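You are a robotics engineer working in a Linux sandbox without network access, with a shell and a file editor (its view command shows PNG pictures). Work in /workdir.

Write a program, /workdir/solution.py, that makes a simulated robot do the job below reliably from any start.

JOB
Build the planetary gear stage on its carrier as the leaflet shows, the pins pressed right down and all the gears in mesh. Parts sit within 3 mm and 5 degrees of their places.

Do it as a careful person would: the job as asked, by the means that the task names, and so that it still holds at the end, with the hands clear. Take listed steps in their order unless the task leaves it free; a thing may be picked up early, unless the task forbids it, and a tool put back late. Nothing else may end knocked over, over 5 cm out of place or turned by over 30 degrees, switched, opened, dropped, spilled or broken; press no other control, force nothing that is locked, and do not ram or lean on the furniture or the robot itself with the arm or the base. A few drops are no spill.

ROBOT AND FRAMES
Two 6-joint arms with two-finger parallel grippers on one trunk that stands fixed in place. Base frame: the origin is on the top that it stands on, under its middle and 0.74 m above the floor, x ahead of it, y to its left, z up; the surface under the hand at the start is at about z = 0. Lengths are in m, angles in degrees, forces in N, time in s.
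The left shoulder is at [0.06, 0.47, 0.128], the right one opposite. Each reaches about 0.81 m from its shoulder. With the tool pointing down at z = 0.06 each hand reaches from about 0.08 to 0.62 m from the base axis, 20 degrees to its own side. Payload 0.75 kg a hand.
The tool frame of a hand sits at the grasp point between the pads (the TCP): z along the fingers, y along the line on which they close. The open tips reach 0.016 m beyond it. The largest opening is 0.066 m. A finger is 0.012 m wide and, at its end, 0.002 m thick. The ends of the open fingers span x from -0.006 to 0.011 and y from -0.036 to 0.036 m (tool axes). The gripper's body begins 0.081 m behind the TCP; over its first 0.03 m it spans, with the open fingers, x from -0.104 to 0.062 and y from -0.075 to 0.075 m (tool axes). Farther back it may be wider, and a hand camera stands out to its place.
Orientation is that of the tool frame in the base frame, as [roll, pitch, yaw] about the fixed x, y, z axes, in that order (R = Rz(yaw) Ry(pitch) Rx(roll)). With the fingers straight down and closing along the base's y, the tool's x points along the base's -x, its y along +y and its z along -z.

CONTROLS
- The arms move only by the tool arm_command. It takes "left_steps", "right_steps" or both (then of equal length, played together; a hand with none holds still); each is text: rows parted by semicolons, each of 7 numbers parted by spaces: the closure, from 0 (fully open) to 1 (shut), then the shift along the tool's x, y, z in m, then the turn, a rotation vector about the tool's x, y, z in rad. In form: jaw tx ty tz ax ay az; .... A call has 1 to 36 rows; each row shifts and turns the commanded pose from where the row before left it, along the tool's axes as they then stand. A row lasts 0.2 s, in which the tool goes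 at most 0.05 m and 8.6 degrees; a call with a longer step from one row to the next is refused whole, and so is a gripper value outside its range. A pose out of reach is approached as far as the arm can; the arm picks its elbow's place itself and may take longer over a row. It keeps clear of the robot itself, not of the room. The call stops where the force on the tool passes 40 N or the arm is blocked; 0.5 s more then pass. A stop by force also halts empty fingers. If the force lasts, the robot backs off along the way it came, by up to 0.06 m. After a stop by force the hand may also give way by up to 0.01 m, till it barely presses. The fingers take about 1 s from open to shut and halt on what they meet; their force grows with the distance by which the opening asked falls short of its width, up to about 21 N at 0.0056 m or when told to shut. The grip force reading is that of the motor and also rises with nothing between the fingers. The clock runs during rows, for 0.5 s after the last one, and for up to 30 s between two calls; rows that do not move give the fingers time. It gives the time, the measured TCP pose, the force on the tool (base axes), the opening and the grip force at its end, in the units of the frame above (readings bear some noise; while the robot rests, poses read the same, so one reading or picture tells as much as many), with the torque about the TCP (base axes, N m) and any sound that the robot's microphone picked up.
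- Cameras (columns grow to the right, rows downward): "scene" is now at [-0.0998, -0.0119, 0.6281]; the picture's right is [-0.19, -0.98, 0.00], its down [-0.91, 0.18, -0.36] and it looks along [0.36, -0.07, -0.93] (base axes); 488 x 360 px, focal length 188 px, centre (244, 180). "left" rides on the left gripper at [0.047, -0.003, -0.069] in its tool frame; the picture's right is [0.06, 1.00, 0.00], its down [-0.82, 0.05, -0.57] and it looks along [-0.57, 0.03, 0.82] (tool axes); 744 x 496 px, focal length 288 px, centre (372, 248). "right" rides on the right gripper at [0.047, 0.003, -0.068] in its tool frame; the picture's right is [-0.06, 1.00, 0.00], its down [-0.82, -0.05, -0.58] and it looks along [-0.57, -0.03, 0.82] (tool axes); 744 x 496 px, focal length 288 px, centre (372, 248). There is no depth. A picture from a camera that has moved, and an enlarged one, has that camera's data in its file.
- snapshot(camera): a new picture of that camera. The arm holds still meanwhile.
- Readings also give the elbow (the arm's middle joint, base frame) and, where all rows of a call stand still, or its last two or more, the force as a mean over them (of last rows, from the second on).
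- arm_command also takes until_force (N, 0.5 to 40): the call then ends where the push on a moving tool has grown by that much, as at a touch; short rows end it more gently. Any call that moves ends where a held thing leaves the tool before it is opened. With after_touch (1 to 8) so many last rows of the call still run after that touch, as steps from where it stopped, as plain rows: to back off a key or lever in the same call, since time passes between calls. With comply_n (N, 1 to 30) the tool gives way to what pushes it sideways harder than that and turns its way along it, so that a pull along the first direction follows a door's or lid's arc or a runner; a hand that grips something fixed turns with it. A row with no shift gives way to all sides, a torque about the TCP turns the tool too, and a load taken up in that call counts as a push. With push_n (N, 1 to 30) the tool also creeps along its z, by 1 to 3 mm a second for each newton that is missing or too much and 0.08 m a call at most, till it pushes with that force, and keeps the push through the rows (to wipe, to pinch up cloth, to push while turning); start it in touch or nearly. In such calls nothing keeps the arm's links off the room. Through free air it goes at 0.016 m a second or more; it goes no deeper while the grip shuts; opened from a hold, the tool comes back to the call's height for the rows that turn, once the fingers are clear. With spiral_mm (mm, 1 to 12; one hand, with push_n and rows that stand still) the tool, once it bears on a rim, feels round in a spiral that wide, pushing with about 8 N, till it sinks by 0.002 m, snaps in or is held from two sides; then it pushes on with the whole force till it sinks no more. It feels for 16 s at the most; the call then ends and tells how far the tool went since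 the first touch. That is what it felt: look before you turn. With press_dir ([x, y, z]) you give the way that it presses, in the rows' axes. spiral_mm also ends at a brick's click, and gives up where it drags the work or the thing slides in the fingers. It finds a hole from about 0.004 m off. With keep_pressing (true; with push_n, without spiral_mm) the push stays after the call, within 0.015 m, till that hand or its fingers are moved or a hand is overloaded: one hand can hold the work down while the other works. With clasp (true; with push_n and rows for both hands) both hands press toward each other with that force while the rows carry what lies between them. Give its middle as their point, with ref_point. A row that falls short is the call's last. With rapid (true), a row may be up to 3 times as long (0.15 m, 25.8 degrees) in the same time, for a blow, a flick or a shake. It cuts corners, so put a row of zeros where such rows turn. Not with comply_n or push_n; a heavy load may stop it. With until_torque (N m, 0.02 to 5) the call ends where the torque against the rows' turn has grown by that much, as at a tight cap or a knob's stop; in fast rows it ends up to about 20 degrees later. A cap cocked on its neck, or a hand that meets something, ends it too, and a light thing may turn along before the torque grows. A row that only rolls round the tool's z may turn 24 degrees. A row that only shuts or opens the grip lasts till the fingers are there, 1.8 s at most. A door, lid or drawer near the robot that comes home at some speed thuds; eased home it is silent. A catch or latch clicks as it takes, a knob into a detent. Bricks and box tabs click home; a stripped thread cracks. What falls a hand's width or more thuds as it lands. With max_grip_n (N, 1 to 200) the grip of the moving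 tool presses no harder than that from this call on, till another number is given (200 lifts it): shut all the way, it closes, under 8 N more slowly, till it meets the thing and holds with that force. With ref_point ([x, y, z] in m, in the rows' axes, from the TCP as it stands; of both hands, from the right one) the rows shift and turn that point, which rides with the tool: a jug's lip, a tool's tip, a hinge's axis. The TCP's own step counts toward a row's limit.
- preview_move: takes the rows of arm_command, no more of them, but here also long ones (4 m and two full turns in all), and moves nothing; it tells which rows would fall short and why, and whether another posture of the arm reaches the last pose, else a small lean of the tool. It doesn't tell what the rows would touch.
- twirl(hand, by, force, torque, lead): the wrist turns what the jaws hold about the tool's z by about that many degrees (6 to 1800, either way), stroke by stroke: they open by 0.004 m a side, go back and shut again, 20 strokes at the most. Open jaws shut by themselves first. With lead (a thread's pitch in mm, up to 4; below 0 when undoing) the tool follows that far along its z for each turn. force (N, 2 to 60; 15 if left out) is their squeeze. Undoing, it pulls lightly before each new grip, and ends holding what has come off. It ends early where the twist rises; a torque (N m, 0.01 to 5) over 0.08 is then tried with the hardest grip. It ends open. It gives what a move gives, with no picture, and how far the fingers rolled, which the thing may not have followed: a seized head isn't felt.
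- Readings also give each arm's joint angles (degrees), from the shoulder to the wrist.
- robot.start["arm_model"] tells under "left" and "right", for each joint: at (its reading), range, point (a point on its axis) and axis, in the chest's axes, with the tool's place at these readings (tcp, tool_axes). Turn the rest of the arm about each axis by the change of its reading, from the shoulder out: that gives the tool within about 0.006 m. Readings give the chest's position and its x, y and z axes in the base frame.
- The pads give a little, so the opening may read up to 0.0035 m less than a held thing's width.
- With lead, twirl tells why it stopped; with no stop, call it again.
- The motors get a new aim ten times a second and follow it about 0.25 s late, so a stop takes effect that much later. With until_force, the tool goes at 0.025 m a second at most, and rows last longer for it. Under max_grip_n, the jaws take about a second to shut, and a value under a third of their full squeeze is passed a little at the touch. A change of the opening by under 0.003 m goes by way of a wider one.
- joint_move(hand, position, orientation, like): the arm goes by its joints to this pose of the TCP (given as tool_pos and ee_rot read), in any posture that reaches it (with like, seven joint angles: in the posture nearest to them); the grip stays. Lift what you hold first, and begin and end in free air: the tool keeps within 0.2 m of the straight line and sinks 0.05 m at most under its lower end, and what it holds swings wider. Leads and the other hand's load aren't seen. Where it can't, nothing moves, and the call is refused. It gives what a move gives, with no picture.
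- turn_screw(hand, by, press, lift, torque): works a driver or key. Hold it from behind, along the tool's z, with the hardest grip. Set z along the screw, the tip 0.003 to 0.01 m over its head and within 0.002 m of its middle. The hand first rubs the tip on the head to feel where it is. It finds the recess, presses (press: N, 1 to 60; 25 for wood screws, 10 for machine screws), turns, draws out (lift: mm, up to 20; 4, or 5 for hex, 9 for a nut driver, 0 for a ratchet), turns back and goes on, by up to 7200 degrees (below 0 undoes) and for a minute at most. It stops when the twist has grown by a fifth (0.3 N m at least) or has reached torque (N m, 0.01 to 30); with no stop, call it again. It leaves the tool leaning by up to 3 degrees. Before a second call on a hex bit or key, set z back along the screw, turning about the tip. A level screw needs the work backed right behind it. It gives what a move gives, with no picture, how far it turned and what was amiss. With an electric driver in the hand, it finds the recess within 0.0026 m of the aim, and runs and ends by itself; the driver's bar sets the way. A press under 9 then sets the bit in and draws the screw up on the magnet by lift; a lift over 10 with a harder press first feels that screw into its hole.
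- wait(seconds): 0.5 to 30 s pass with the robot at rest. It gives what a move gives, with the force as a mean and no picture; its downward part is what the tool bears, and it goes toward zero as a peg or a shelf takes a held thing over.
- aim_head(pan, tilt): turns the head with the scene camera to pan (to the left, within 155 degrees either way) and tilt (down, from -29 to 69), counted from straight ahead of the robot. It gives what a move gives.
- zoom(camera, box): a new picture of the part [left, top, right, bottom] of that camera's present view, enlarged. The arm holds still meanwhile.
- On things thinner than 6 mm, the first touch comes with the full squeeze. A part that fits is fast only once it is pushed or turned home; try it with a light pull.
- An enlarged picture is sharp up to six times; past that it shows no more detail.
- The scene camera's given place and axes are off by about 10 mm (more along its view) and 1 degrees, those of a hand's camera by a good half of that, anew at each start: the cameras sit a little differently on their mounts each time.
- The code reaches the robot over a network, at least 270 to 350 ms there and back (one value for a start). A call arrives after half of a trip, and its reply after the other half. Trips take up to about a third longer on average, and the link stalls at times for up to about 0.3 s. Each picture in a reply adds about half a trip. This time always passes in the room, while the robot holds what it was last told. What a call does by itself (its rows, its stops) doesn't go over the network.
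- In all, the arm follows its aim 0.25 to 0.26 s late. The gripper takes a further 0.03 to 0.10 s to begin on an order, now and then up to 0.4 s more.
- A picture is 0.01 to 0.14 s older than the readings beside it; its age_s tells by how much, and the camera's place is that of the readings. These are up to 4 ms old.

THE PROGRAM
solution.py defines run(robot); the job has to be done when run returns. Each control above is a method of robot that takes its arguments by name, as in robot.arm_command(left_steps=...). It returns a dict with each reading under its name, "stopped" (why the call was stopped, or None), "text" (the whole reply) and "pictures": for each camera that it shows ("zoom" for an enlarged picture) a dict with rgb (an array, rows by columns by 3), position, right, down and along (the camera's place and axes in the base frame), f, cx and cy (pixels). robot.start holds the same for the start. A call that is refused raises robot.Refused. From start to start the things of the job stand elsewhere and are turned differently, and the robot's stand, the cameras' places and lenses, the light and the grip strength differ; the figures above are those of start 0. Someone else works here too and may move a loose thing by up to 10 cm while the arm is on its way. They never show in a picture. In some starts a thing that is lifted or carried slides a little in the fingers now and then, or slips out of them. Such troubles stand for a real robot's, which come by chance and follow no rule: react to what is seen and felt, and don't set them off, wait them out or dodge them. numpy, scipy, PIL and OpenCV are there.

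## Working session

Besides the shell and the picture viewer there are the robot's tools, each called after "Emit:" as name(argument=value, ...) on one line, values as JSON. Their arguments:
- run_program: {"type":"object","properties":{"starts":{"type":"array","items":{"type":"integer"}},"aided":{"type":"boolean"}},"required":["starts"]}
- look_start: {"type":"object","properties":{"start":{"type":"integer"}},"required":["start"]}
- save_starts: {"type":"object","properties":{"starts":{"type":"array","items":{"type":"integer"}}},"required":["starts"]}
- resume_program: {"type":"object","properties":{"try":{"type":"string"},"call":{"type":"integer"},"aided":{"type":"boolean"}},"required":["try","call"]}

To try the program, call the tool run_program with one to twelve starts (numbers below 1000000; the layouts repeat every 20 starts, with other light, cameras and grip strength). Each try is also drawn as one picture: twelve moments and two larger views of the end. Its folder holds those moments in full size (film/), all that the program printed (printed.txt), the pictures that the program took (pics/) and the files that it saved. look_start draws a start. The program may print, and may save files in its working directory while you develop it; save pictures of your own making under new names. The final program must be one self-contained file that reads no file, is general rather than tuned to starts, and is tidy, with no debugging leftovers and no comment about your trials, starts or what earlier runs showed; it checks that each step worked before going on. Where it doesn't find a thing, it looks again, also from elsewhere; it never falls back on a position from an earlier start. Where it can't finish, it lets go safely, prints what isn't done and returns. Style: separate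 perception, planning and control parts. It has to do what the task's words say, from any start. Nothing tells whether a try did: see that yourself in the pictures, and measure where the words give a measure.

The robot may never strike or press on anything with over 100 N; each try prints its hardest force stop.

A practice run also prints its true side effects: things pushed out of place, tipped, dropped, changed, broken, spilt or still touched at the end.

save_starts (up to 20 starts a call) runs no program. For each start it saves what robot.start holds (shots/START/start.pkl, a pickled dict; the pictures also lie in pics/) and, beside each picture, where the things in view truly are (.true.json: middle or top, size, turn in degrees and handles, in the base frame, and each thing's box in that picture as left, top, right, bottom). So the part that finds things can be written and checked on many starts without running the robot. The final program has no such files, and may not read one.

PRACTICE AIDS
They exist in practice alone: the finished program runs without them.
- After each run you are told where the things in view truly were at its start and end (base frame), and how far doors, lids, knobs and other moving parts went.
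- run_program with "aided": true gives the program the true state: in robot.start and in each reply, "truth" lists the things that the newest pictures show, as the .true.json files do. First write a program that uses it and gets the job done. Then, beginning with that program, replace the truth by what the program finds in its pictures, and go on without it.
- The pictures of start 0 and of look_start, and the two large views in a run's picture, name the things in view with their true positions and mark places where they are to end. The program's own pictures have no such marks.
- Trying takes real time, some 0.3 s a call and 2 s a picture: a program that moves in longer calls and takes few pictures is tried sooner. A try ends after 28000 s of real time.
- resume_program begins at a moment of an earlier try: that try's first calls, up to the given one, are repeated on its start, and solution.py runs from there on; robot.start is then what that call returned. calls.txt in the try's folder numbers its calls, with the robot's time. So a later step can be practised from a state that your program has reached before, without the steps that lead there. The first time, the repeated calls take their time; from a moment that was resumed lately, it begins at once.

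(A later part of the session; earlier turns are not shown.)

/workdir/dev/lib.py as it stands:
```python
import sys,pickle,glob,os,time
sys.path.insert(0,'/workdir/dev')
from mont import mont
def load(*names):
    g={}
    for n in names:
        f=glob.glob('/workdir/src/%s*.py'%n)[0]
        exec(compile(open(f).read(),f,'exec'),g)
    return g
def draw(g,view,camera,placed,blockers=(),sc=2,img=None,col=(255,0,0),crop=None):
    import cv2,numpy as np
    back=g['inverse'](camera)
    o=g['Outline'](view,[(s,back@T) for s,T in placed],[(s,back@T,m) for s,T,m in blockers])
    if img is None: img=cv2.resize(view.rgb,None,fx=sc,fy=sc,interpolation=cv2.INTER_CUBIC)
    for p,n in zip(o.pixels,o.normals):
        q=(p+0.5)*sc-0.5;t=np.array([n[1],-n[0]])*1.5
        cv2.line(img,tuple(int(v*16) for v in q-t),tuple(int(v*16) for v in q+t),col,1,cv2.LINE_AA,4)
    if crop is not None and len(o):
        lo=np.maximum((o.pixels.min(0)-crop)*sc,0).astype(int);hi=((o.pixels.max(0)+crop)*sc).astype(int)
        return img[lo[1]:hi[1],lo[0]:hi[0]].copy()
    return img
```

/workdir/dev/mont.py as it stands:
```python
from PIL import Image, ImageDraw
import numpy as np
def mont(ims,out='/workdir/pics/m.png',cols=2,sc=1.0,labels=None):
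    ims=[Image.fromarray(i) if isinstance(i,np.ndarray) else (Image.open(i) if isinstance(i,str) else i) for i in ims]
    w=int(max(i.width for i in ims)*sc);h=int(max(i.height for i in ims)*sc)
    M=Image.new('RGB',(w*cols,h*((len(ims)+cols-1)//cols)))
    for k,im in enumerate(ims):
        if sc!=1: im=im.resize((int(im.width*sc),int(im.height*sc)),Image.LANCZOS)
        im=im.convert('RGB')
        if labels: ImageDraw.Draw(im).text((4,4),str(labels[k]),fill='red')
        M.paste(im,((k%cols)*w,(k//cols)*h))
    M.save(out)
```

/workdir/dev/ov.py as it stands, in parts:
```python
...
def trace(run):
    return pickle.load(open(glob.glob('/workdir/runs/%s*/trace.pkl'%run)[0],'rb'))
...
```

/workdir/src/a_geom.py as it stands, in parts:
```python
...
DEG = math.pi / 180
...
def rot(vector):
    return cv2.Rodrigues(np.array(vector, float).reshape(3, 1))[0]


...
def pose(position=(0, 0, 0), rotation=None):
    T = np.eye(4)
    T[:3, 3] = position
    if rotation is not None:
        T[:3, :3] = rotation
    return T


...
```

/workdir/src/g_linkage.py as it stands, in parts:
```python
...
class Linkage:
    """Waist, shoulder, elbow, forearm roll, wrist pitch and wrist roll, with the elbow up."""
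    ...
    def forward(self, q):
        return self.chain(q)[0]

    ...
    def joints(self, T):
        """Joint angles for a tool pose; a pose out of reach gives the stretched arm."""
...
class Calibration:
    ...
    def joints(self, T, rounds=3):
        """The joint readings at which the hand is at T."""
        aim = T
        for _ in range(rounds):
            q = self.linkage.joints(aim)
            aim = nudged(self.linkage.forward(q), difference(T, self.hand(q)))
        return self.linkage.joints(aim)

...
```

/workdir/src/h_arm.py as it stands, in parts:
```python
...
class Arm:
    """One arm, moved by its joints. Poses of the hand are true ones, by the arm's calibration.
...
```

```bash
cd /workdir && grep -v "set_fingers" runs/011_start1/log.txt | cut -c1-160 | grep -n "pick (" | head -20; grep -v "set_fingers" runs/011_start1/log.txt | cut -c1-160 | awk '/pick \(.left., .bush/{n++} n==1' ; grep -v "set_fingers" runs/011_start1/log.txt | cut -c1-160 | awk '/pick \(.right., .planet/{n++} n>=1' | head -64
```

```text
11:  33.5 c16 p10 pick ('right', 'pin', array([ 214.66, -250.27,    4.  ]), 'tilt 0')
35:  74.3 c42 p16 pick ('right', 'pin', array([ 214.77, -292.27,    4.  ]), 'tilt 0')
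59: 116.2 c67 p22 pick ('right', 'pin', array([ 214.87, -334.27,    4.  ]), 'tilt 0')
101: 191.1 c106 p33 pick ('left', 'bush', array([ 14.29, 125.36,   0.  ]), 'tilt 0')
122: 237.4 c128 p39 pick ('left', 'bush', array([ 19.45, 169.12,   0.  ]), 'tilt 0')
148: 291.1 c157 p46 pick ('left', 'bush', array([-35.29, 133.93,   0.  ]), 'tilt 0')
171: 355.3 c185 p52 pick ('right', 'planet', array([ 154.98, -214.83,    0.  ]), 'tilt 0')
197: 404.7 c215 p59 pick ('right', 'planet', array([ 12.99, -96.5 ,   0.  ]), 'tilt 0')
 191.1 c106 p33 pick ('left', 'bush', array([ 14.29, 125.36,   0.  ]), 'tilt 0')
 201.1 c108 p33 travel -> ('left', array([-0.33,  1.34,  0.34,  0.13,  0.28,  0.14]), 'q', array([-99.,   4., 114.,  -2.,  58.,  37.]))
 201.1 c109 p34   fit#43 v30 bush 0.72 n161 [-3.04 -4.84  0.11  0.25 -0.28 -0.  ]
 204.1 c111 p35   fit#44 v31 bush 0.69 n157 [-0.42  0.14 -0.79  0.1  -0.38 -0.  ]
 207.3 c113 p35 poise -> (True, array([ 0.16, -0.02,  0.  , -0.48,  0.15,  0.26]), 'h -1.0', {})
 211.0 c115 p35 pick -> [-0.25  0.   -0.94 -0.32 -0.57 -0.26]
 221.2 c117 p35 travel -> ('left', array([ 0.85, -0.68,  3.25, -0.51, -0.13, -0.24]), 'q', array([-78.,  39.,  57.,  -1.,  80.,  -2.]))
 221.2 c118 p36   fit#45 v32 bush 0.60 n136 [-0.27  0.08  0.01 -0.33 -0.09  0.  ]
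 221.2 c118 p36   fit#46 v32 fixture 0.51 n305 [ 1.02  1.21  1.18  0.19  0.1  -0.11]
 221.2 c118 p36 _sight_work -> ('part-home', array([ 0.16, -1.99, 44.75]), 'lean 0.9')
 221.2 c118 p36 poise -> (False, array([ 0.35, -0.25, -0.01, -1.26,  0.23,  0.01]), 'h 18.0', {'tries': 0})
 226.0 c121 p36 poise -> (True, array([-0.12, -0.21, -0.  , -0.42,  0.31, -0.21]), 'h 7.1', {})
 226.0 c122 p37   fit#47 v33 bush 0.59 n136 [ 0.03  0.02 -0.07  0.14  0.08 -0.  ]
 226.0 c122 p37   fit#48 v33 fixture 0.54 n270 [ 0.11 -0.33  0.08  0.12  0.14  0.01]
 226.0 c122 p37 _sight_work -> ('part-home', array([ 0.22, -0.41, 33.88]), 'lean 0.6')
 226.0 c122 p37 poise -> (True, array([-0.01, -0.53, -0.  , -0.35,  0.34,  0.  ]), 'h 7.0', {'tries': 0})
 231.3 c123 p37 lower -> (True, array([-0.45, -0.35,  0.63, -0.63,  0.15, -0.05]), array([ 0.9, -6.9, 17.4]))
 231.3 c124 p38   fit#49 v34 bush 0.56 n108 [-0.19  0.04 -0.21 -1.28 -0.77 -0.  ]
 231.3 c124 p38   fit#50 v34 fixture 0.52 n228 [-0.02 -0.28 -0.19 -0.04  0.21 -0.43]
 231.3 c124 p38 _sight_work -> ('part-home', array([ 0.17, -0.12,  0.69]), 'lean 1.8')
 237.4 c128 p39 TRUTH [183.48 -49.79  24.  ] [('flanged bronze bush', [0.183, -0.049, 0.034], 0, [0.026, 0.043]), ('planet pin', [0.183, -0.049, 0.034], 2, [0.0
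 355.3 c185 p52 pick ('right', 'planet', array([ 154.98, -214.83,    0.  ]), 'tilt 0')
 363.0 c187 p52 travel -> ('right', array([ 0.83,  2.52,  2.17,  0.52, -0.08, -0.01]), 'q', array([ 67.,  -8., 128.,   0.,  63.,  -3.]))
 363.0 c188 p53   fit#69 v49 planet 0.71 n126 [ 0.98 -0.19 -1.22 -0.06  0.    0.  ]
 365.8 c190 p54   fit#70 v50 planet 0.69 n125 [-0.18 -0.77 -0.13 -0.01 -0.1   0.  ]
 367.8 c191 p54 poise -> (True, array([-0.34,  0.06,  0.  ,  0.24, -0.22, -0.05]), 'h -0.3', {})
 371.5 c193 p54 pick -> [-0.1   0.   -0.26  0.12 -0.36  0.05]
 376.1 c194 p54 travel -> ('right', array([ 0.5 , -0.43,  3.38,  0.13,  0.09, -0.09]), 'q', array([72., 20., 89.,  1., 74.,  2.]))
 376.1 c195 p55   fit#71 v51 planet 0.62 n125 [-0.17 -0.04 -0.33 -0.04  0.12 -0.  ]
 376.1 c195 p55   fit#72 v51 fixture 0.54 n432 [-0.79  1.5   0.62 -0.73 -0.   -0.25]
 376.1 c195 p55 _sight_work -> ('part-home', array([ 1.21, -1.74, 43.8 ]), 'lean 0.8')
 376.1 c195 p55 poise -> (False, array([-0.27,  4.59, -0.02,  1.62, -0.96,  0.  ]), 'h 18.1', {'tries': 0})
 387.2 c203 p55 poise -> (False, array([ 0.11,  0.92, -0.01,  0.37,  0.27, -0.33]), 'h 5.7', {})
 387.2 c204 p56   fit#73 v52 planet 0.63 n125 [-0.02 -0.01 -0.03 -0.14  0.13  0.  ]
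 387.2 c204 p56   fit#74 v52 fixture 0.53 n418 [ 0.43 -0.14  0.06 -0.2   0.14 -0.02]
 387.2 c204 p56 _sight_work -> ('part-home', array([-0.28,  0.13, 31.  ]), 'lean 0.6')
 387.2 c204 p56 poise -> (False, array([ 0.59,  0.87, -0.01,  0.31,  0.24, -0.  ]), 'h 5.8', {'tries': 0})
 393.5 c208 p56 poise -> (True, array([ 0.19, -0.34, -0.  , -0.16, -0.27,  0.19]), 'h 2.7', {})
 393.5 c209 p57   fit#75 v53 planet 0.62 n125 [-0.02  0.01  0.03  0.02 -0.13  0.  ]
 393.5 c209 p57   fit#76 v53 fixture 0.51 n407 [-0.08 -0.04  0.05 -0.12  0.12 -0.02]
 393.5 c209 p57 _sight_work -> ('part-home', array([-0.15,  0.76, 27.91]), 'lean 0.7')
 393.5 c209 p57 poise -> (True, array([ 0.3 , -0.27, -0.  , -0.34, -0.06,  0.  ]), 'h 2.8', {'tries': 0})
 398.6 c210 p57 lower -> (True, array([ 0.02, -1.15, -0.92, -0.1 , -0.03,  0.04]), array([ 0.2, -0.7, 12.8]))
 398.6 c211 p58   fit#77 v54 planet 0.59 n93 [-0.2  -0.08  0.22  0.46 -0.22 -0.  ]
 398.6 c211 p58   fit#78 v54 fixture 0.48 n385 [ 0.04 -0.92 -0.35 -0.06 -0.05 -0.2 ]
 398.6 c211 p58 _sight_work -> ('part-home', array([ 0.06, -0.22, -0.66]), 'lean 0.5')
 404.7 c215 p59 TRUTH [183.48 -49.79  26.  ] [('flanged bronze bush', [0.183, -0.05, 0.034], 0, [0.026, 0.043]), ('planet gear', [0.183, -0.051, 0.035], 0, [0.0
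 404.7 c215 p59 pick ('right', 'planet', array([ 12.99, -96.5 ,   0.  ]), 'tilt 0')
 412.9 c217 p59 travel -> ('right', array([-2.92,  1.38,  2.53,  0.35,  0.54,  0.14]), 'q', array([ 95.,   9., 107.,   1.,  67.,  25.]))
 412.9 c218 p60   fit#79 v56 planet 0.74 n126 [ 1.12 -0.9  -1.61 -0.22  0.14  0.  ]
 415.8 c220 p61   fit#80 v57 planet 0.70 n126 [ 0.21 -0.35  0.41  0.02  0.12 -0.  ]
 417.8 c221 p61 poise -> (True, array([-0.35, -0.27, -0.  ,  0.46, -0.05,  0.19]), 'h 0.4', {})
 421.5 c223 p61 pick -> [ 0.45  0.    0.43 -0.1  -0.38 -0.19]
 427.8 c224 p61 travel -> ('right', array([ 0.34,  0.29,  4.1 ,  0.49, -0.3 , -0.09]), 'q', array([79., 23., 84., -0., 77.,  3.]))
 427.8 c225 p62   fit#81 v58 planet 0.65 n125 [-0.68 -0.04 -1.27 -0.04  0.13  0.  ]
 427.8 c225 p62   fit#82 v58 fixture 0.56 n405 [ 0.56  0.66 -0.59 -0.06  0.08 -0.35]
 427.8 c225 p62 _sight_work -> ('part-home', array([ 0.06,  0.16, 46.77]), 'lean 0.5')
 427.8 c225 p62 poise -> (False, array([ 0.54,  3.1 , -0.03,  2.32, -0.19,  0.01]), 'h 20.9', {'tries': 0})
 432.8 c228 p62 poise -> (True, array([ 0.02, -0.2 , -0.01,  0.16, -0.5 ,  0.13]), 'h 5.6', {})
 432.8 c229 p63   fit#83 v59 planet 0.64 n125 [ 0.11 -0.01 -0.16 -0.14  0.   -0.  ]
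 432.8 c229 p63   fit#84 v59 fixture 0.54 n392 [ 0.06 -0.57  0.14  0.36  0.11  0.43]
 432.8 c229 p63 _sight_work -> ('part-home', array([ 0.08,  1.31, 30.82]), 'lean 0.5')
 432.8 c229 p63 poise -> (True, array([ 0.11, -0.34, -0.01,  0.49, -0.56,  0.01]), 'h 5.6', {'tries': 0})
 437.8 c230 p63 lower -> (True, array([-0.5 , -0.39, -0.52,  0.08, -0.03,  0.13]), array([ 1.2,  2.5, 16. ]))
 437.8 c231 p64   fit#85 v60 planet 0.67 n93 [ 0.08  0.04 -0.43 -0.68  0.24  0.  ]
 437.8 c231 p64   fit#86 v60 fixture 0.42 n453 [-0.11 -0.36 -0.06 -0.05 -0.7  -0.51]
 437.8 c231 p64 _sight_work TROUBLE the stage isn't seen
 437.8 c231 p64 Traceback (most recent call last):
  File "solution.py", line 1462, in run
    w=job.install(kind,home)
  File "solution.py", line 1381, in install
    worker.place(home)
    ~~~~~~~~~~~~^^^^^^
  File "solution.py", line 1336, in place
    self._sight_work(home, lasting=False)
    ~~~~~~~~~~~~~~~~^^^^^^^^^^^^^^^^^^^^^
  File "solution.py", line 1427, in f
    try: r=old(self,*a,**k)
           ~~~^^^^^^^^^^^^^
  File "solution.py", line 1316, in _sight_work
    raise Trouble("the stage isn't seen")
<run_path>.Trouble: the stage isn't seen
```

```bash
cd /workdir/dev && python3 ov.py 011_start1 47+48,49+50,83+84,85+86 1.25 2
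```

```text
(no output)
```

View /workdir/pics/m.png

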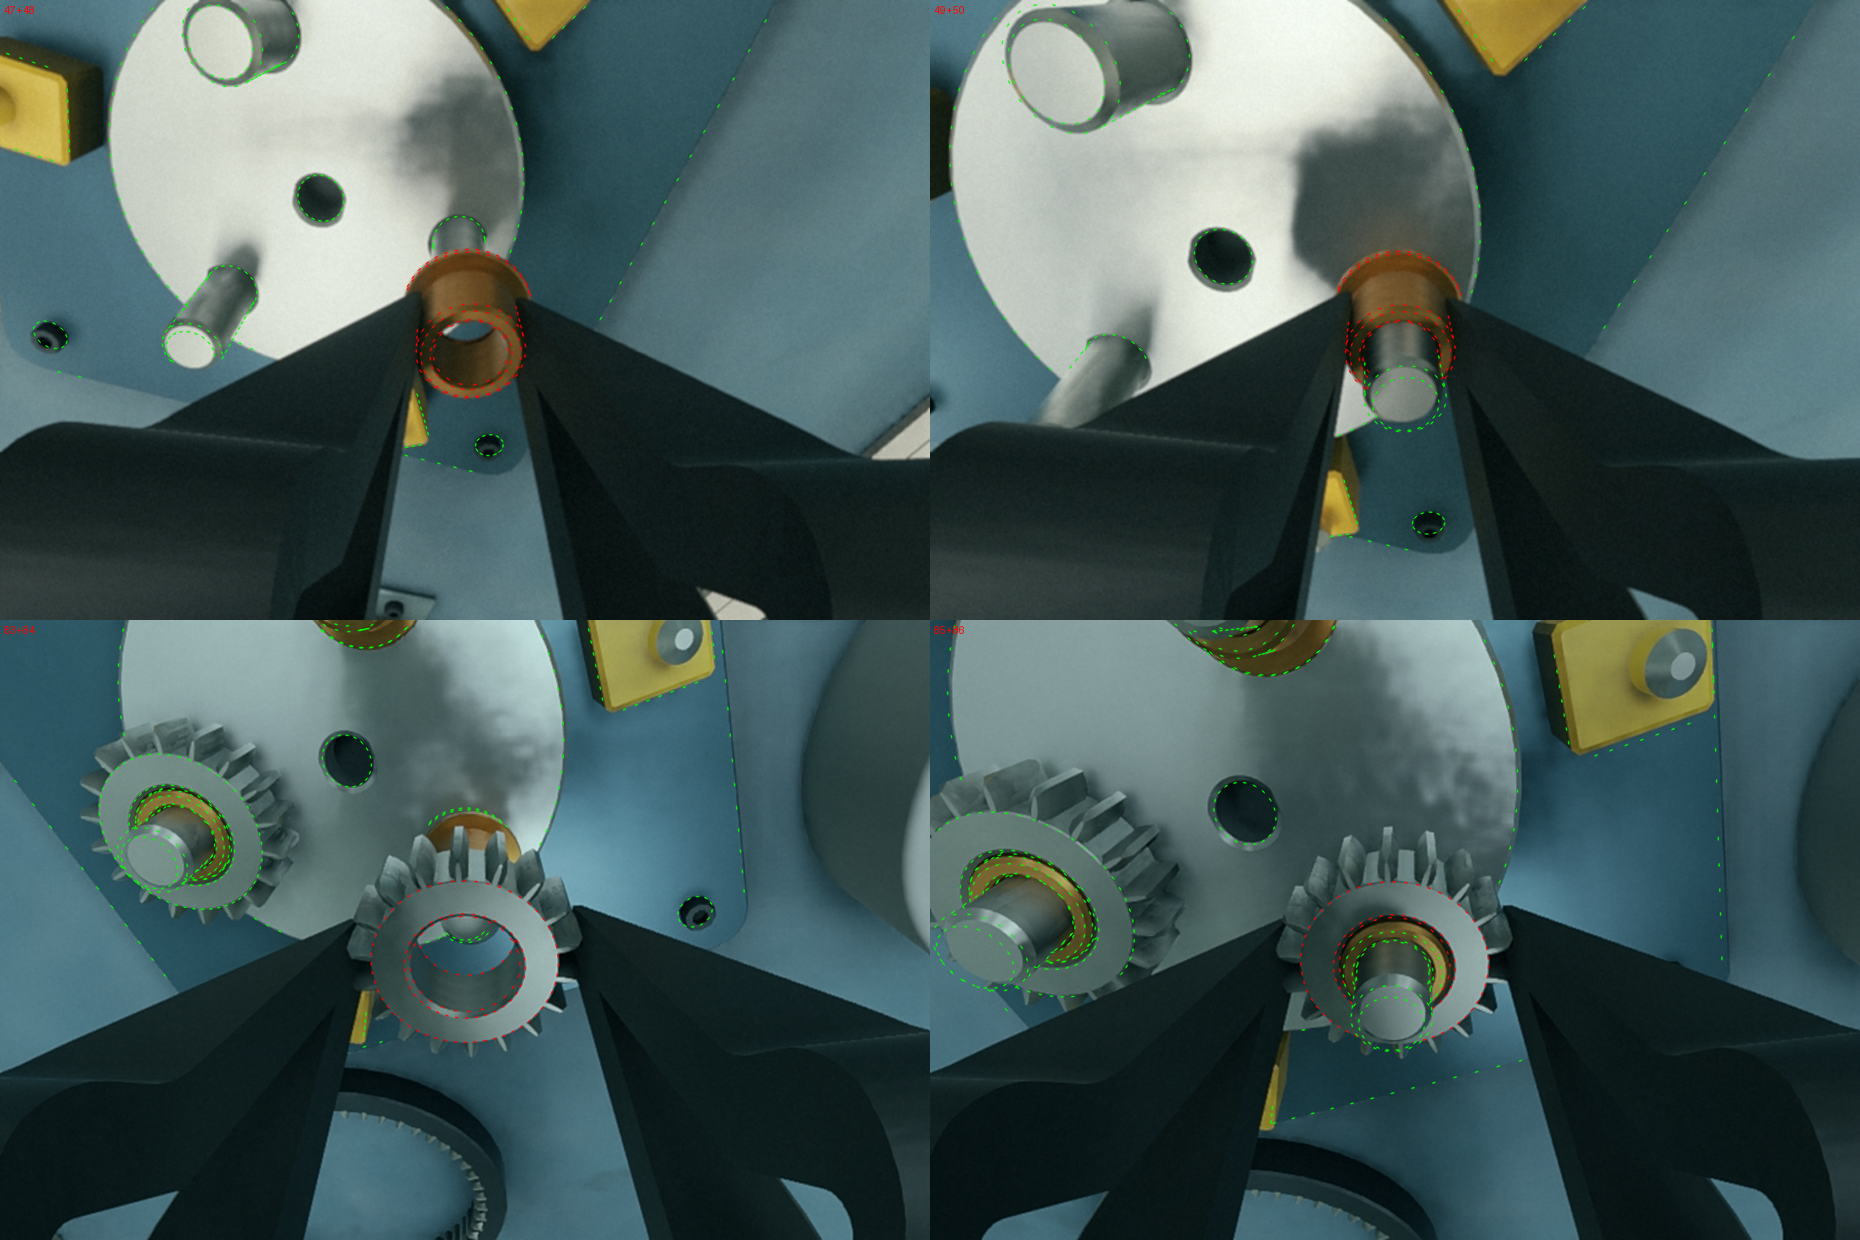

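```bash
cd /workdir && cat > dev/mv.py <<'E'
from lib import *
import numpy as np
np.set_printoptions(precision=2,suppress=True,linewidth=200)
D=np.pi/180
M=[]
for r in sys.argv[1:]:
    for f in glob.glob('/workdir/runs/%s*/trace.pkl'%r): M+=pickle.load(open(f,'rb'))['moves']
S=[m for m in M if len(m['path'])==1 and m['push'] is None]
L=[m for m in M if len(m['path'])>3 and m['push'] is None]
print(len(S),len(L))
for j in range(6):
    want=np.array([(m['path'][-1]-m['q0'])[j] for m in S])/D;got=np.array([(m['q1']-m['q0'])[j] for m in S])/D;l0=np.array([m['lead0'][j] for m in S])/D
    print('J',j+1)
    for lo,hi in((0,0.004),(0.004,0.1),(0.1,0.2),(0.2,0.4),(0.4,0.8),(0.8,9)):
        k=(np.abs(want)>=lo)&(np.abs(want)<hi);s=np.where(want==0,np.sign(l0),np.sign(want))
        if k.sum(): 
            same=k&(np.sign(l0)==s);opp=k&~same
            e=(got-want)*s
            print('   %.2f-%.2f n%3d over %.3f sd %.3f   same n%d %.3f sd %.3f opp n%d %.3f sd %.3f'%(lo,hi,k.sum(),e[k].mean(),e[k].std(),same.sum(),e[same].mean() if same.any() else 0,e[same].std() if same.any() else 0,opp.sum(),e[opp].mean() if opp.any() else 0,e[opp].std() if opp.any() else 0))
    e=np.array([(m['q1']-m['path'][-1])[j] for m in L])/D;s=np.array([np.sign((m['path'][-1]-m['path'][-4])[j]) for m in L])
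    print('   long: mean %.3f over %.3f sd %.3f'%(e.mean(),(e*s).mean(),e.std()))
E
cd dev; python3 mv.py 011
```

```text
241 97
J 1
   0.00-0.00 n211 over 0.006 sd 0.042   same n211 0.006 sd 0.042 opp n0 0.000 sd 0.000
   0.00-0.10 n  5 over -0.009 sd 0.063   same n1 0.097 sd 0.000 opp n4 -0.035 sd 0.038
   0.10-0.20 n  9 over 0.043 sd 0.108   same n4 0.099 sd 0.100 opp n5 -0.001 sd 0.092
   0.20-0.40 n 12 over -0.109 sd 0.106   same n8 -0.108 sd 0.115 opp n4 -0.113 sd 0.085
   0.40-0.80 n  4 over 0.053 sd 0.013   same n4 0.053 sd 0.013 opp n0 0.000 sd 0.000
   long: mean -0.005 over -0.006 sd 0.146
J 2
   0.00-0.00 n175 over 0.035 sd 0.068   same n175 0.035 sd 0.068 opp n0 0.000 sd 0.000
   0.00-0.10 n  1 over -0.079 sd 0.000   same n0 0.000 sd 0.000 opp n1 -0.079 sd 0.000
   0.10-0.20 n  8 over -0.075 sd 0.102   same n6 -0.073 sd 0.101 opp n2 -0.080 sd 0.103
   0.20-0.40 n 22 over -0.118 sd 0.148   same n14 -0.063 sd 0.156 opp n8 -0.214 sd 0.057
   0.40-0.80 n  8 over -0.156 sd 0.138   same n6 -0.152 sd 0.158 opp n2 -0.168 sd 0.032
   0.80-9.00 n 27 over 0.016 sd 0.149   same n27 0.016 sd 0.149 opp n0 0.000 sd 0.000
   long: mean 0.001 over -0.231 sd 0.352
J 3
   0.00-0.00 n211 over 0.013 sd 0.131   same n211 0.013 sd 0.131 opp n0 0.000 sd 0.000
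   0.10-0.20 n  1 over -0.059 sd 0.000   same n1 -0.059 sd 0.000 opp n0 0.000 sd 0.000
   0.20-0.40 n  1 over -0.350 sd 0.000   same n1 -0.350 sd 0.000 opp n0 0.000 sd 0.000
   0.40-0.80 n 12 over -0.142 sd 0.275   same n10 -0.167 sd 0.290 opp n2 -0.018 sd 0.128
   0.80-9.00 n 16 over -0.148 sd 0.334   same n11 -0.110 sd 0.302 opp n5 -0.230 sd 0.382
   long: mean -0.037 over -0.065 sd 0.339
J 4
   0.00-0.00 n 46 over 0.010 sd 0.106   same n46 0.010 sd 0.106 opp n0 0.000 sd 0.000
   0.00-0.10 n 47 over 0.065 sd 0.120   same n20 0.079 sd 0.122 opp n27 0.054 sd 0.118
   0.10-0.20 n 79 over 0.041 sd 0.144   same n39 0.071 sd 0.162 opp n40 0.011 sd 0.117
   0.20-0.40 n 53 over -0.009 sd 0.175   same n34 -0.005 sd 0.194 opp n19 -0.017 sd 0.134
   0.40-0.80 n 14 over -0.088 sd 0.167   same n11 -0.083 sd 0.171 opp n3 -0.107 sd 0.150
   0.80-9.00 n  2 over 0.062 sd 0.007   same n0 0.000 sd 0.000 opp n2 0.062 sd 0.007
   long: mean -0.038 over 0.031 sd 0.250
J 5
   0.00-0.00 n 31 over 0.043 sd 0.135   same n31 0.043 sd 0.135 opp n0 0.000 sd 0.000
   0.00-0.10 n 22 over 0.097 sd 0.193   same n12 0.129 sd 0.155 opp n10 0.058 sd 0.224
   0.10-0.20 n 56 over 0.093 sd 0.229   same n30 0.077 sd 0.225 opp n26 0.111 sd 0.233
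   0.20-0.40 n 67 over 0.002 sd 0.227   same n41 0.037 sd 0.222 opp n26 -0.052 sd 0.225
   0.40-0.80 n 38 over -0.040 sd 0.222   same n28 -0.034 sd 0.214 opp n10 -0.056 sd 0.242
   0.80-9.00 n 27 over 0.084 sd 0.287   same n18 0.084 sd 0.276 opp n9 0.082 sd 0.307
   long: mean 0.004 over 0.041 sd 0.266
J 6
   0.00-0.00 n188 over 0.005 sd 0.115   same n188 0.005 sd 0.115 opp n0 0.000 sd 0.000
   0.20-0.40 n 39 over 0.041 sd 0.207   same n26 0.066 sd 0.198 opp n13 -0.007 sd 0.217
   0.40-0.80 n 13 over 0.038 sd 0.383   same n11 0.041 sd 0.416 opp n2 0.023 sd 0.050
   0.80-9.00 n  1 over 0.090 sd 0.000   same n1 0.090 sd 0.000 opp n0 0.000 sd 0.000
   long: mean 0.026 over 0.046 sd 0.239
```

```bash
cd /workdir && cat > dev/mv2.py <<'E'
from lib import *
import numpy as np
g=load('a_','b_','c_','g_','h_');globals().update(g)
np.set_printoptions(precision=2,suppress=True,linewidth=220,formatter={'float':lambda x:'%5.2f'%x})
def series(run,name):
    t=pickle.load(open(glob.glob('/workdir/runs/%s*/trace.pkl'%run)[0],'rb'))
    L=Linkage([0.06,0.47 if name=='left' else -0.47,0.128]);C=None;out=[]
    mv={m['call']:m for m in t['moves']}
    for i,(n,k,r) in enumerate(t['calls']):
        if n!='arm_command': continue
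        q=L.joints(pose(r[name+'_tool_pos'],Rotation.from_euler('xyz',r[name+'_ee_rot'],degrees=True).as_matrix()))
        if name+'_steps' not in k: continue
        rows=np.array([[float(x) for x in s.split()] for s in k[name+'_steps'].split(';')])
        if C is None:
            m=mv[i+1] if i+1 in mv else None
            q0=[m for m in t['moves'] if m['arm']==name][0]['q0'];C=L.forward(q0+Arm.SAG*L.load(q0))
        for x in rows: C=C@pose(x[1:4],rot(x[4:]))
        out.append(dict(i=i+1,q=q,c=L.joints(C),load=L.load(q),n=len(rows),m=mv.get(i+1),clock=r['clock']))
    return out
if __name__=='__main__':
    S=series(sys.argv[1],sys.argv[2])
    for a,b in list(zip(S,S[1:]))[int(sys.argv[3]):int(sys.argv[4])]:
        print('%3d n%2d'%(b['i'],b['n']),'dc',np.clip((b['c']-a['c'])/DEG,-9,9),'dq',np.clip((b['q']-a['q'])/DEG,-9,9),'lead',(b['c']-b['q']-Arm.SAG*b['load'])/DEG)
E
cd dev; python3 mv2.py 011_start2 right 5 75
```

```text
 20 n 5 dc [-0.30  5.75  4.91  0.23 -9.00  0.38] dq [-0.26  4.72  4.72  0.08 -9.00 -0.04] lead [-0.08  0.46  0.65 -0.38 -0.23  0.54]
 22 n 2 dc [ 0.11  1.07 -0.02 -0.51 -0.65 -0.13] dq [-0.02  0.86  0.29 -0.12 -0.64  0.04] lead [ 0.06  0.68  0.34 -0.78 -0.24  0.37]
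 23 n 2 dc [-0.02  0.22 -0.00  0.18  0.24 -0.01] dq [ 0.05  0.31 -0.01  0.00 -0.10  0.05] lead [-0.00  0.59  0.34 -0.60  0.10  0.32]
 24 n 2 dc [ 0.00  0.00  0.00  0.00  0.00  0.00] dq [-0.04  0.24 -0.05  0.01  0.30 -0.04] lead [ 0.03  0.35  0.38 -0.61 -0.20  0.36]
 25 n 6 dc [ 0.23 -3.17 -2.48  0.24  5.03 -0.27] dq [ 0.06 -2.09 -1.78  0.04  4.67  0.11] lead [ 0.20 -0.74 -0.29 -0.41  0.16 -0.02]
 26 n25 dc [ 9.00  9.00 -9.00 -0.37  9.00 -2.56] dq [ 9.00  9.00 -9.00 -0.16  9.00 -2.93] lead [ 0.18  1.07  0.53 -0.62 -0.28  0.34]
 28 n 2 dc [-0.32  1.09  1.41 -0.32 -1.37 -0.22] dq [-0.05  1.30  1.50 -0.35 -1.51  0.02] lead [-0.09  0.88  0.43 -0.59 -0.14  0.10]
 29 n 2 dc [ 0.18 -1.62 -0.18  0.06  0.05  0.03] dq [ 0.01 -0.03  0.05  0.00 -0.02  0.01] lead [ 0.08 -0.72  0.20 -0.53 -0.07  0.12]
 30 n 2 dc [ 0.01 -0.30  0.05 -0.00 -0.02  0.01] dq [ 0.00 -0.25 -0.08  0.11  0.03 -0.01] lead [ 0.08 -0.77  0.33 -0.65 -0.12  0.14]
 31 n 2 dc [-0.00  0.76 -0.08 -0.21  0.03 -0.01] dq [-0.04 -0.16  0.20  0.01 -0.34 -0.03] lead [ 0.11  0.16  0.06 -0.86  0.24  0.16]
 32 n 2 dc [-0.04 -0.16  0.20 -0.07  0.18 -0.03] dq [ 0.03  0.08  0.01 -0.01  0.21  0.03] lead [ 0.05 -0.08  0.24 -0.92  0.21  0.10]
 33 n 2 dc [ 0.03  0.08  0.02 -0.12 -0.21  0.03] dq [-0.02 -0.05  0.07 -0.00 -0.02 -0.01] lead [ 0.09  0.04  0.19 -1.04  0.02  0.14]
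 34 n 2 dc [-0.01 -0.05  0.07 -0.09 -0.35 -0.01] dq [-0.01  0.00  0.02 -0.40 -0.24 -0.04] lead [ 0.09 -0.01  0.24 -0.73 -0.09  0.17]
 35 n 2 dc [-0.01  0.00  0.02  0.39  0.46 -0.04] dq [ 0.02  0.00 -0.00  0.19  0.41  0.08] lead [ 0.06 -0.01  0.26 -0.53 -0.04  0.05]
 37 n 2 dc [-0.32  1.10 -1.09  0.43  0.81 -0.46] dq [-0.07  0.16 -0.74  0.20  0.78 -0.12] lead [-0.18  0.93 -0.09 -0.30 -0.01 -0.29]
 38 n 2 dc [ 0.16 -0.76  0.34 -0.18 -0.47  0.22] dq [-0.04 -0.04  0.04  0.02 -0.51 -0.04] lead [ 0.02  0.21  0.21 -0.50  0.03 -0.03]
 39 n 2 dc [-0.04 -0.04  0.04  0.29  0.44 -0.04] dq [ 0.03  0.01  0.26  0.29  0.15 -0.02] lead [-0.05  0.16 -0.00 -0.49  0.32 -0.05]
 40 n 2 dc [ 0.03  0.01  0.26 -0.43 -0.64 -0.02] dq [ 0.01 -0.11  0.22 -0.39 -0.52 -0.02] lead [-0.04  0.28  0.04 -0.53  0.20 -0.05]
 41 n 2 dc [ 0.01 -0.11  0.22  0.33  0.27 -0.02] dq [-0.00  0.09  0.18  0.19  0.15 -0.04] lead [-0.02  0.09  0.08 -0.39  0.33 -0.03]
 42 n 2 dc [-0.01  0.08  0.18 -0.35 -0.64 -0.03] dq [-0.00 -0.03  0.03 -0.00 -0.00 -0.00] lead [-0.02  0.20  0.22 -0.74 -0.31 -0.07]
 43 n 2 dc [-0.00 -0.03  0.03 -0.07 -0.19 -0.00] dq [-0.01 -0.06  0.12  0.01 -0.47 -0.01] lead [-0.01  0.23  0.13 -0.83 -0.04 -0.06]
 44 n 2 dc [-0.01 -0.06  0.12 -0.07  0.36 -0.01] dq [-0.03 -0.02  0.01 -0.12  0.51 -0.02] lead [ 0.01  0.19  0.25 -0.77 -0.19 -0.05]
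 46 n 2 dc [-0.31  1.19 -1.38  0.70  0.96 -0.17] dq [-0.11  0.39 -0.76  0.09  0.57 -0.23] lead [-0.19  1.00 -0.37 -0.17  0.20  0.01]
 47 n 2 dc [ 0.16 -0.77  0.37  0.30 -0.71 -0.09] dq [-0.04 -0.03 -0.12  0.54 -0.62 -0.02] lead [ 0.02  0.27  0.13 -0.40  0.11 -0.05]
 48 n 2 dc [-0.04 -0.03 -0.13 -0.27  0.60 -0.02] dq [ 0.04  0.09 -0.15 -0.23  0.76 -0.02] lead [-0.07  0.15  0.16 -0.44 -0.05 -0.05]
 50 n 2 dc [-0.03 -0.13  0.19  0.43 -0.74 -0.16] dq [-0.06 -0.08  0.05  0.43 -0.66 -0.12] lead [-0.04  0.09  0.29 -0.44 -0.13 -0.08]
 51 n 2 dc [ 0.01  0.14 -0.29 -0.38  0.76  0.01] dq [-0.02 -0.07  0.01 -0.12  0.55 -0.11] lead [-0.00  0.30 -0.01 -0.70  0.08  0.03]
 52 n 2 dc [-0.02 -0.07  0.01 -0.12 -0.49 -0.11] dq [-0.10  0.06 -0.14  0.00 -0.03 -0.10] lead [ 0.07  0.17  0.14 -0.83 -0.39  0.02]
 54 n 2 dc [-0.13 -0.09  0.09  0.53 -0.21 -0.15] dq [-0.03  0.06 -0.19  0.01 -0.07 -0.03] lead [-0.02  0.02  0.42 -0.31 -0.53 -0.10]
 55 n 2 dc [-0.00  0.21 -0.37  0.16  0.73  0.02] dq [ 0.03 -0.09 -0.06  0.20  0.25  0.01] lead [-0.06  0.32  0.10 -0.35 -0.05 -0.08]
 56 n 2 dc [ 0.04 -0.09 -0.05 -0.44  0.05  0.01] dq [-0.02 -0.00 -0.07 -0.00  0.07 -0.02] lead [-0.00  0.24  0.12 -0.78 -0.07 -0.05]
 58 n 9 dc [ 0.29  2.50  2.52 -0.46 -2.39  0.40] dq [ 0.25  0.90  1.83 -0.52 -2.55  0.24] lead [ 0.04  1.84  0.80 -0.72  0.10  0.11]
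 60 n 2 dc [-0.08 -1.84 -0.32  0.05 -0.59 -0.25] dq [ 0.05 -0.10  0.18 -0.10 -0.18 -0.03] lead [-0.08  0.10  0.31 -0.57 -0.30 -0.11]
 61 n 2 dc [ 0.00  0.00  0.00  0.00  0.00  0.00] dq [-0.03 -0.04  0.06  0.02 -0.53 -0.03] lead [-0.05  0.13  0.24 -0.59  0.22 -0.07]
 62 n 9 dc [ 0.26 -2.27 -7.25 -0.01  8.22 -0.33] dq [ 0.08 -1.34 -7.03 -0.20  8.46 -0.29] lead [ 0.13 -0.79  0.04 -0.41 -0.01 -0.12]
 64 n 2 dc [ 0.00  0.00  0.00  0.00  0.00  0.00] dq [-0.02 -0.07 -0.32  0.01  0.29 -0.02] lead [ 0.14 -0.73  0.36 -0.41 -0.30 -0.09]
 65 n23 dc [-9.00 -9.00  9.00  0.47 -9.00  0.77] dq [-9.00 -9.00  9.00  0.61 -9.00  0.49] lead [ 0.09 -0.80  0.56 -0.55 -0.13  0.19]
 67 n 5 dc [ 0.11  5.64  5.67 -0.45 -9.00 -0.05] dq [ 0.16  4.43  5.69 -0.48 -9.00 -0.25] lead [ 0.04  0.43  0.48 -0.52 -0.32  0.38]
 69 n 2 dc [-0.18  1.34 -0.12  0.17 -0.82  0.22] dq [ 0.02  1.36  0.14  0.08 -0.99  0.38] lead [-0.17  0.42  0.20 -0.44 -0.15  0.22]
 70 n 2 dc [ 0.00  0.00  0.00  0.00  0.00  0.00] dq [-0.02  0.01  0.05  0.12 -0.06  0.01] lead [-0.15  0.41  0.15 -0.56 -0.09  0.21]
 71 n 6 dc [ 0.23 -3.58 -2.46  0.18  5.20 -0.32] dq [ 0.07 -2.44 -1.87 -0.00  4.72 -0.06] lead [ 0.02 -0.74 -0.41 -0.37  0.40 -0.05]
 72 n31 dc [ 9.00  9.00 -9.00  0.02  9.00 -9.00] dq [ 9.00  9.00 -9.00  0.19  9.00 -9.00] lead [ 0.29  1.08  0.58 -0.54 -0.11  0.31]
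 74 n 2 dc [ 0.46  0.38  2.83 -1.32 -3.04  0.53] dq [ 0.54  0.45  2.85 -1.22 -3.10  0.68] lead [ 0.21  1.01  0.55 -0.64 -0.05  0.15]
 75 n 2 dc [-0.09 -0.71 -0.28 -0.15  0.39 -0.05] dq [ 0.01  0.04  0.25 -0.22 -0.06  0.03] lead [ 0.11  0.25  0.03 -0.57  0.41  0.07]
 76 n 2 dc [ 0.02 -1.03  0.22  0.34 -0.23  0.03] dq [ 0.00  0.00 -0.03  0.18  0.11 -0.02] lead [ 0.13 -0.78  0.27 -0.41  0.07  0.12]
 77 n 2 dc [ 0.01 -0.28 -0.03 -0.37 -0.22 -0.02] dq [-0.00 -0.14  0.11  0.00  0.03 -0.01] lead [ 0.14 -0.92  0.13 -0.78 -0.19  0.11]
 78 n 2 dc [-0.00 -0.20  0.11 -0.06 -0.23 -0.01] dq [-0.01 -0.40 -0.12  0.03 -0.46  0.00] lead [ 0.14 -0.72  0.36 -0.86  0.05  0.10]
 79 n 2 dc [-0.02  0.59 -0.12 -0.06  0.59 -0.00] dq [ 0.02  0.02 -0.00 -0.22  0.21  0.04] lead [ 0.11 -0.16  0.25 -0.70  0.42  0.07]
 80 n 2 dc [ 0.02  0.02 -0.00  0.32  0.13  0.04] dq [-0.03 -0.10  0.15  0.01  0.40 -0.04] lead [ 0.15 -0.03  0.10 -0.39  0.15  0.14]
 81 n 2 dc [-0.03 -0.10  0.14  0.17 -0.61 -0.04] dq [ 0.03  0.03 -0.12  0.17 -0.27  0.02] lead [ 0.10 -0.17  0.36 -0.39 -0.18  0.08]
 83 n 2 dc [-0.34  1.77 -1.63  0.38  1.41 -0.53] dq [-0.34  0.84 -1.49  0.61  1.48 -0.43] lead [ 0.10  0.78  0.22 -0.62 -0.25 -0.02]
 84 n 2 dc [ 0.03 -0.79  0.03  0.31 -0.27  0.12] dq [ 0.01 -0.06  0.05  0.22 -0.44 -0.00] lead [ 0.11  0.05  0.21 -0.52 -0.08  0.10]
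 85 n 2 dc [ 0.01 -0.06  0.05 -0.39  0.44  0.00] dq [-0.01  0.03 -0.07 -0.22  0.27  0.00] lead [ 0.14 -0.04  0.32 -0.68  0.09  0.09]
 86 n 2 dc [-0.01  0.03 -0.07  0.39 -0.42  0.00] dq [-0.02 -0.07 -0.12  0.18  0.05 -0.03] lead [ 0.14  0.06  0.37 -0.47 -0.38  0.13]
 87 n 2 dc [-0.03  1.21 -0.12 -0.32  0.24 -0.03] dq [-0.01  0.05  0.18 -0.00 -0.45 -0.00] lead [ 0.12  1.22  0.07 -0.79  0.31  0.10]
 88 n 2 dc [-0.00 -0.78  0.17  0.18  0.27 -0.00] dq [ 0.04 -0.09  0.22  0.01  0.54  0.03] lead [ 0.09  0.53  0.01 -0.62  0.05  0.07]
 89 n 2 dc [ 0.03 -0.09  0.22 -0.28 -0.68  0.03] dq [-0.00  0.05 -0.11 -0.14 -0.34  0.01] lead [ 0.12  0.39  0.35 -0.76 -0.29  0.08]
 91 n 2 dc [-0.07 -0.20  0.33  0.48 -0.39 -0.12] dq [-0.00 -0.01  0.08  0.13 -0.56 -0.01] lead [ 0.06  0.20  0.61 -0.41 -0.12 -0.03]
 92 n 2 dc [ 0.06  0.24 -0.37 -0.47  0.81  0.12] dq [ 0.01  0.06  0.17 -0.26  0.31  0.03] lead [ 0.11  0.37  0.07 -0.61  0.38  0.07]
 93 n 2 dc [ 0.01  0.06  0.17  0.34 -0.24  0.03] dq [-0.02 -0.00  0.44  0.14 -0.26 -0.03] lead [ 0.14  0.44 -0.20 -0.41  0.40  0.13]
 95 n 2 dc [ 0.29  0.93 -0.47 -0.64  0.31  0.29] dq [ 0.27 -0.05  0.08 -0.31  0.16  0.20] lead [ 0.16  1.42 -0.75 -0.74  0.55  0.22]
 96 n 2 dc [-0.04 -0.79  0.37 -0.26 -0.82 -0.13] dq [-0.01  0.03 -0.11 -0.09 -0.19  0.01] lead [ 0.12  0.60 -0.27 -0.90 -0.08  0.09]
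 97 n 2 dc [-0.00  0.03 -0.11 -0.13 -0.06  0.01] dq [ 0.01  0.01 -0.05 -0.14 -0.14  0.02] lead [ 0.11  0.63 -0.33 -0.89 -0.01  0.07]
 99 n 9 dc [-0.37  2.47  1.96  0.80 -1.24  0.01] dq [-0.21  1.04  0.58  0.64 -1.10 -0.07] lead [-0.04  2.06  1.04 -0.73 -0.15  0.14]
101 n 2 dc [ 0.07 -1.67 -0.99 -0.02  0.15 -0.16] dq [ 0.02 -0.01  0.01 -0.00 -0.01  0.02] lead [ 0.01  0.40  0.04 -0.75  0.00 -0.04]
102 n 2 dc [ 0.00  0.00  0.00  0.00  0.00  0.00] dq [ 0.03  0.08 -0.06 -0.14 -0.19 -0.05] lead [-0.02  0.32  0.10 -0.61  0.19  0.01]
103 n 9 dc [ 0.35  0.54 -9.00  0.11  9.00 -0.25] dq [ 0.02  0.03 -8.50  0.06  9.00 -0.41] lead [ 0.32  0.83 -0.65 -0.56  0.43  0.17]
105 n 2 dc [ 0.00  0.00  0.00  0.00  0.00  0.00] dq [ 0.01 -0.12  0.14  0.04 -0.10  0.02] lead [ 0.30  0.95 -0.78 -0.61  0.53  0.15]
106 n29 dc [-9.00 -9.00  9.00  0.24 -9.00  9.00] dq [-9.00 -9.00  9.00 -0.01 -9.00  9.00] lead [-0.20 -0.85  0.75 -0.36 -0.35  0.40]
108 n 5 dc [-0.66  5.62  6.37  0.48 -9.00 -0.61] dq [-0.58  4.57  6.82  0.38 -9.00 -0.17] lead [-0.28  0.22  0.24 -0.26 -0.01 -0.04]
```

```bash
cd /workdir && cat > dev/mv3.py <<'E'
from mv2 import *
rows={j:[] for j in range(6)}
runs=[(r,a) for r in sys.argv[1:] for a in('left','right')]
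for ri,(r,a) in enumerate(runs):
    S=series(r,a)
    for p,b in zip(S,S[1:]):
        m=b['m']
        if m is None or m['push'] is not None: continue
        P=np.r_[[m['q0']],m['path']]
        d=P[-1]-P[max(0,len(P)-5)]
        for j in range(6):
            if abs(d[j])>0.35*DEG and abs((b['q']-p['q'])[j])>0.15*DEG:
                rows[j].append((ri,np.sign(d[j]),b['load'][j],(b['c']-b['q'])[j]/DEG,len(P)>3,b['q'][0]))
for j in range(6):
    R=np.array(rows[j]);I=np.eye(len(runs))[R[:,0].astype(int)]
    A=np.c_[R[:,1],R[:,1]*np.abs(R[:,2])*(j in(1,2,4)),R[:,2]*(j in (1,2,4)),R[:,1]*R[:,4],I]
    x=np.linalg.lstsq(A,R[:,3],rcond=None)[0]
    print('J%d n%d load %.1f..%.1f'%(j+1,len(R),R[:,2].min(),R[:,2].max()),'f0,f1,sag,long',x[:4],'bias',x[4:],'rms %.2f'%np.std(A@x-R[:,3]))
E
cd dev; python3 mv3.py 011_start1 011_start2
```

```text
J1 n46 load 0.0..0.0 f0,f1,sag,long [ 0.19 -0.00 -0.00 -0.01] bias [-0.17  0.15 -0.13  0.04] rms 0.15
J2 n117 load 2.2..8.6 f0,f1,sag,long [ 0.26  0.07 -0.16 -0.00] bias [-0.05 -0.06 -0.00 -0.26] rms 0.16
J3 n109 load 2.7..3.7 f0,f1,sag,long [ 0.05  0.08 -0.08  0.05] bias [ 0.14 -0.71 -0.16 -0.26] rms 0.29
J4 n28 load -0.0..0.0 f0,f1,sag,long [ 0.19 -0.00 -0.00  0.00] bias [ 0.65 -0.29  0.78 -0.53] rms 0.13
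J5 n157 load 0.0..0.1 f0,f1,sag,long [ 0.20 -0.04  4.74 -0.00] bias [-0.58  0.22 -0.35 -0.22] rms 0.21
J6 n48 load -0.0..0.0 f0,f1,sag,long [ 0.17 -0.00  0.00 -0.01] bias [-0.57  0.19 -0.36  0.17] rms 0.23
```

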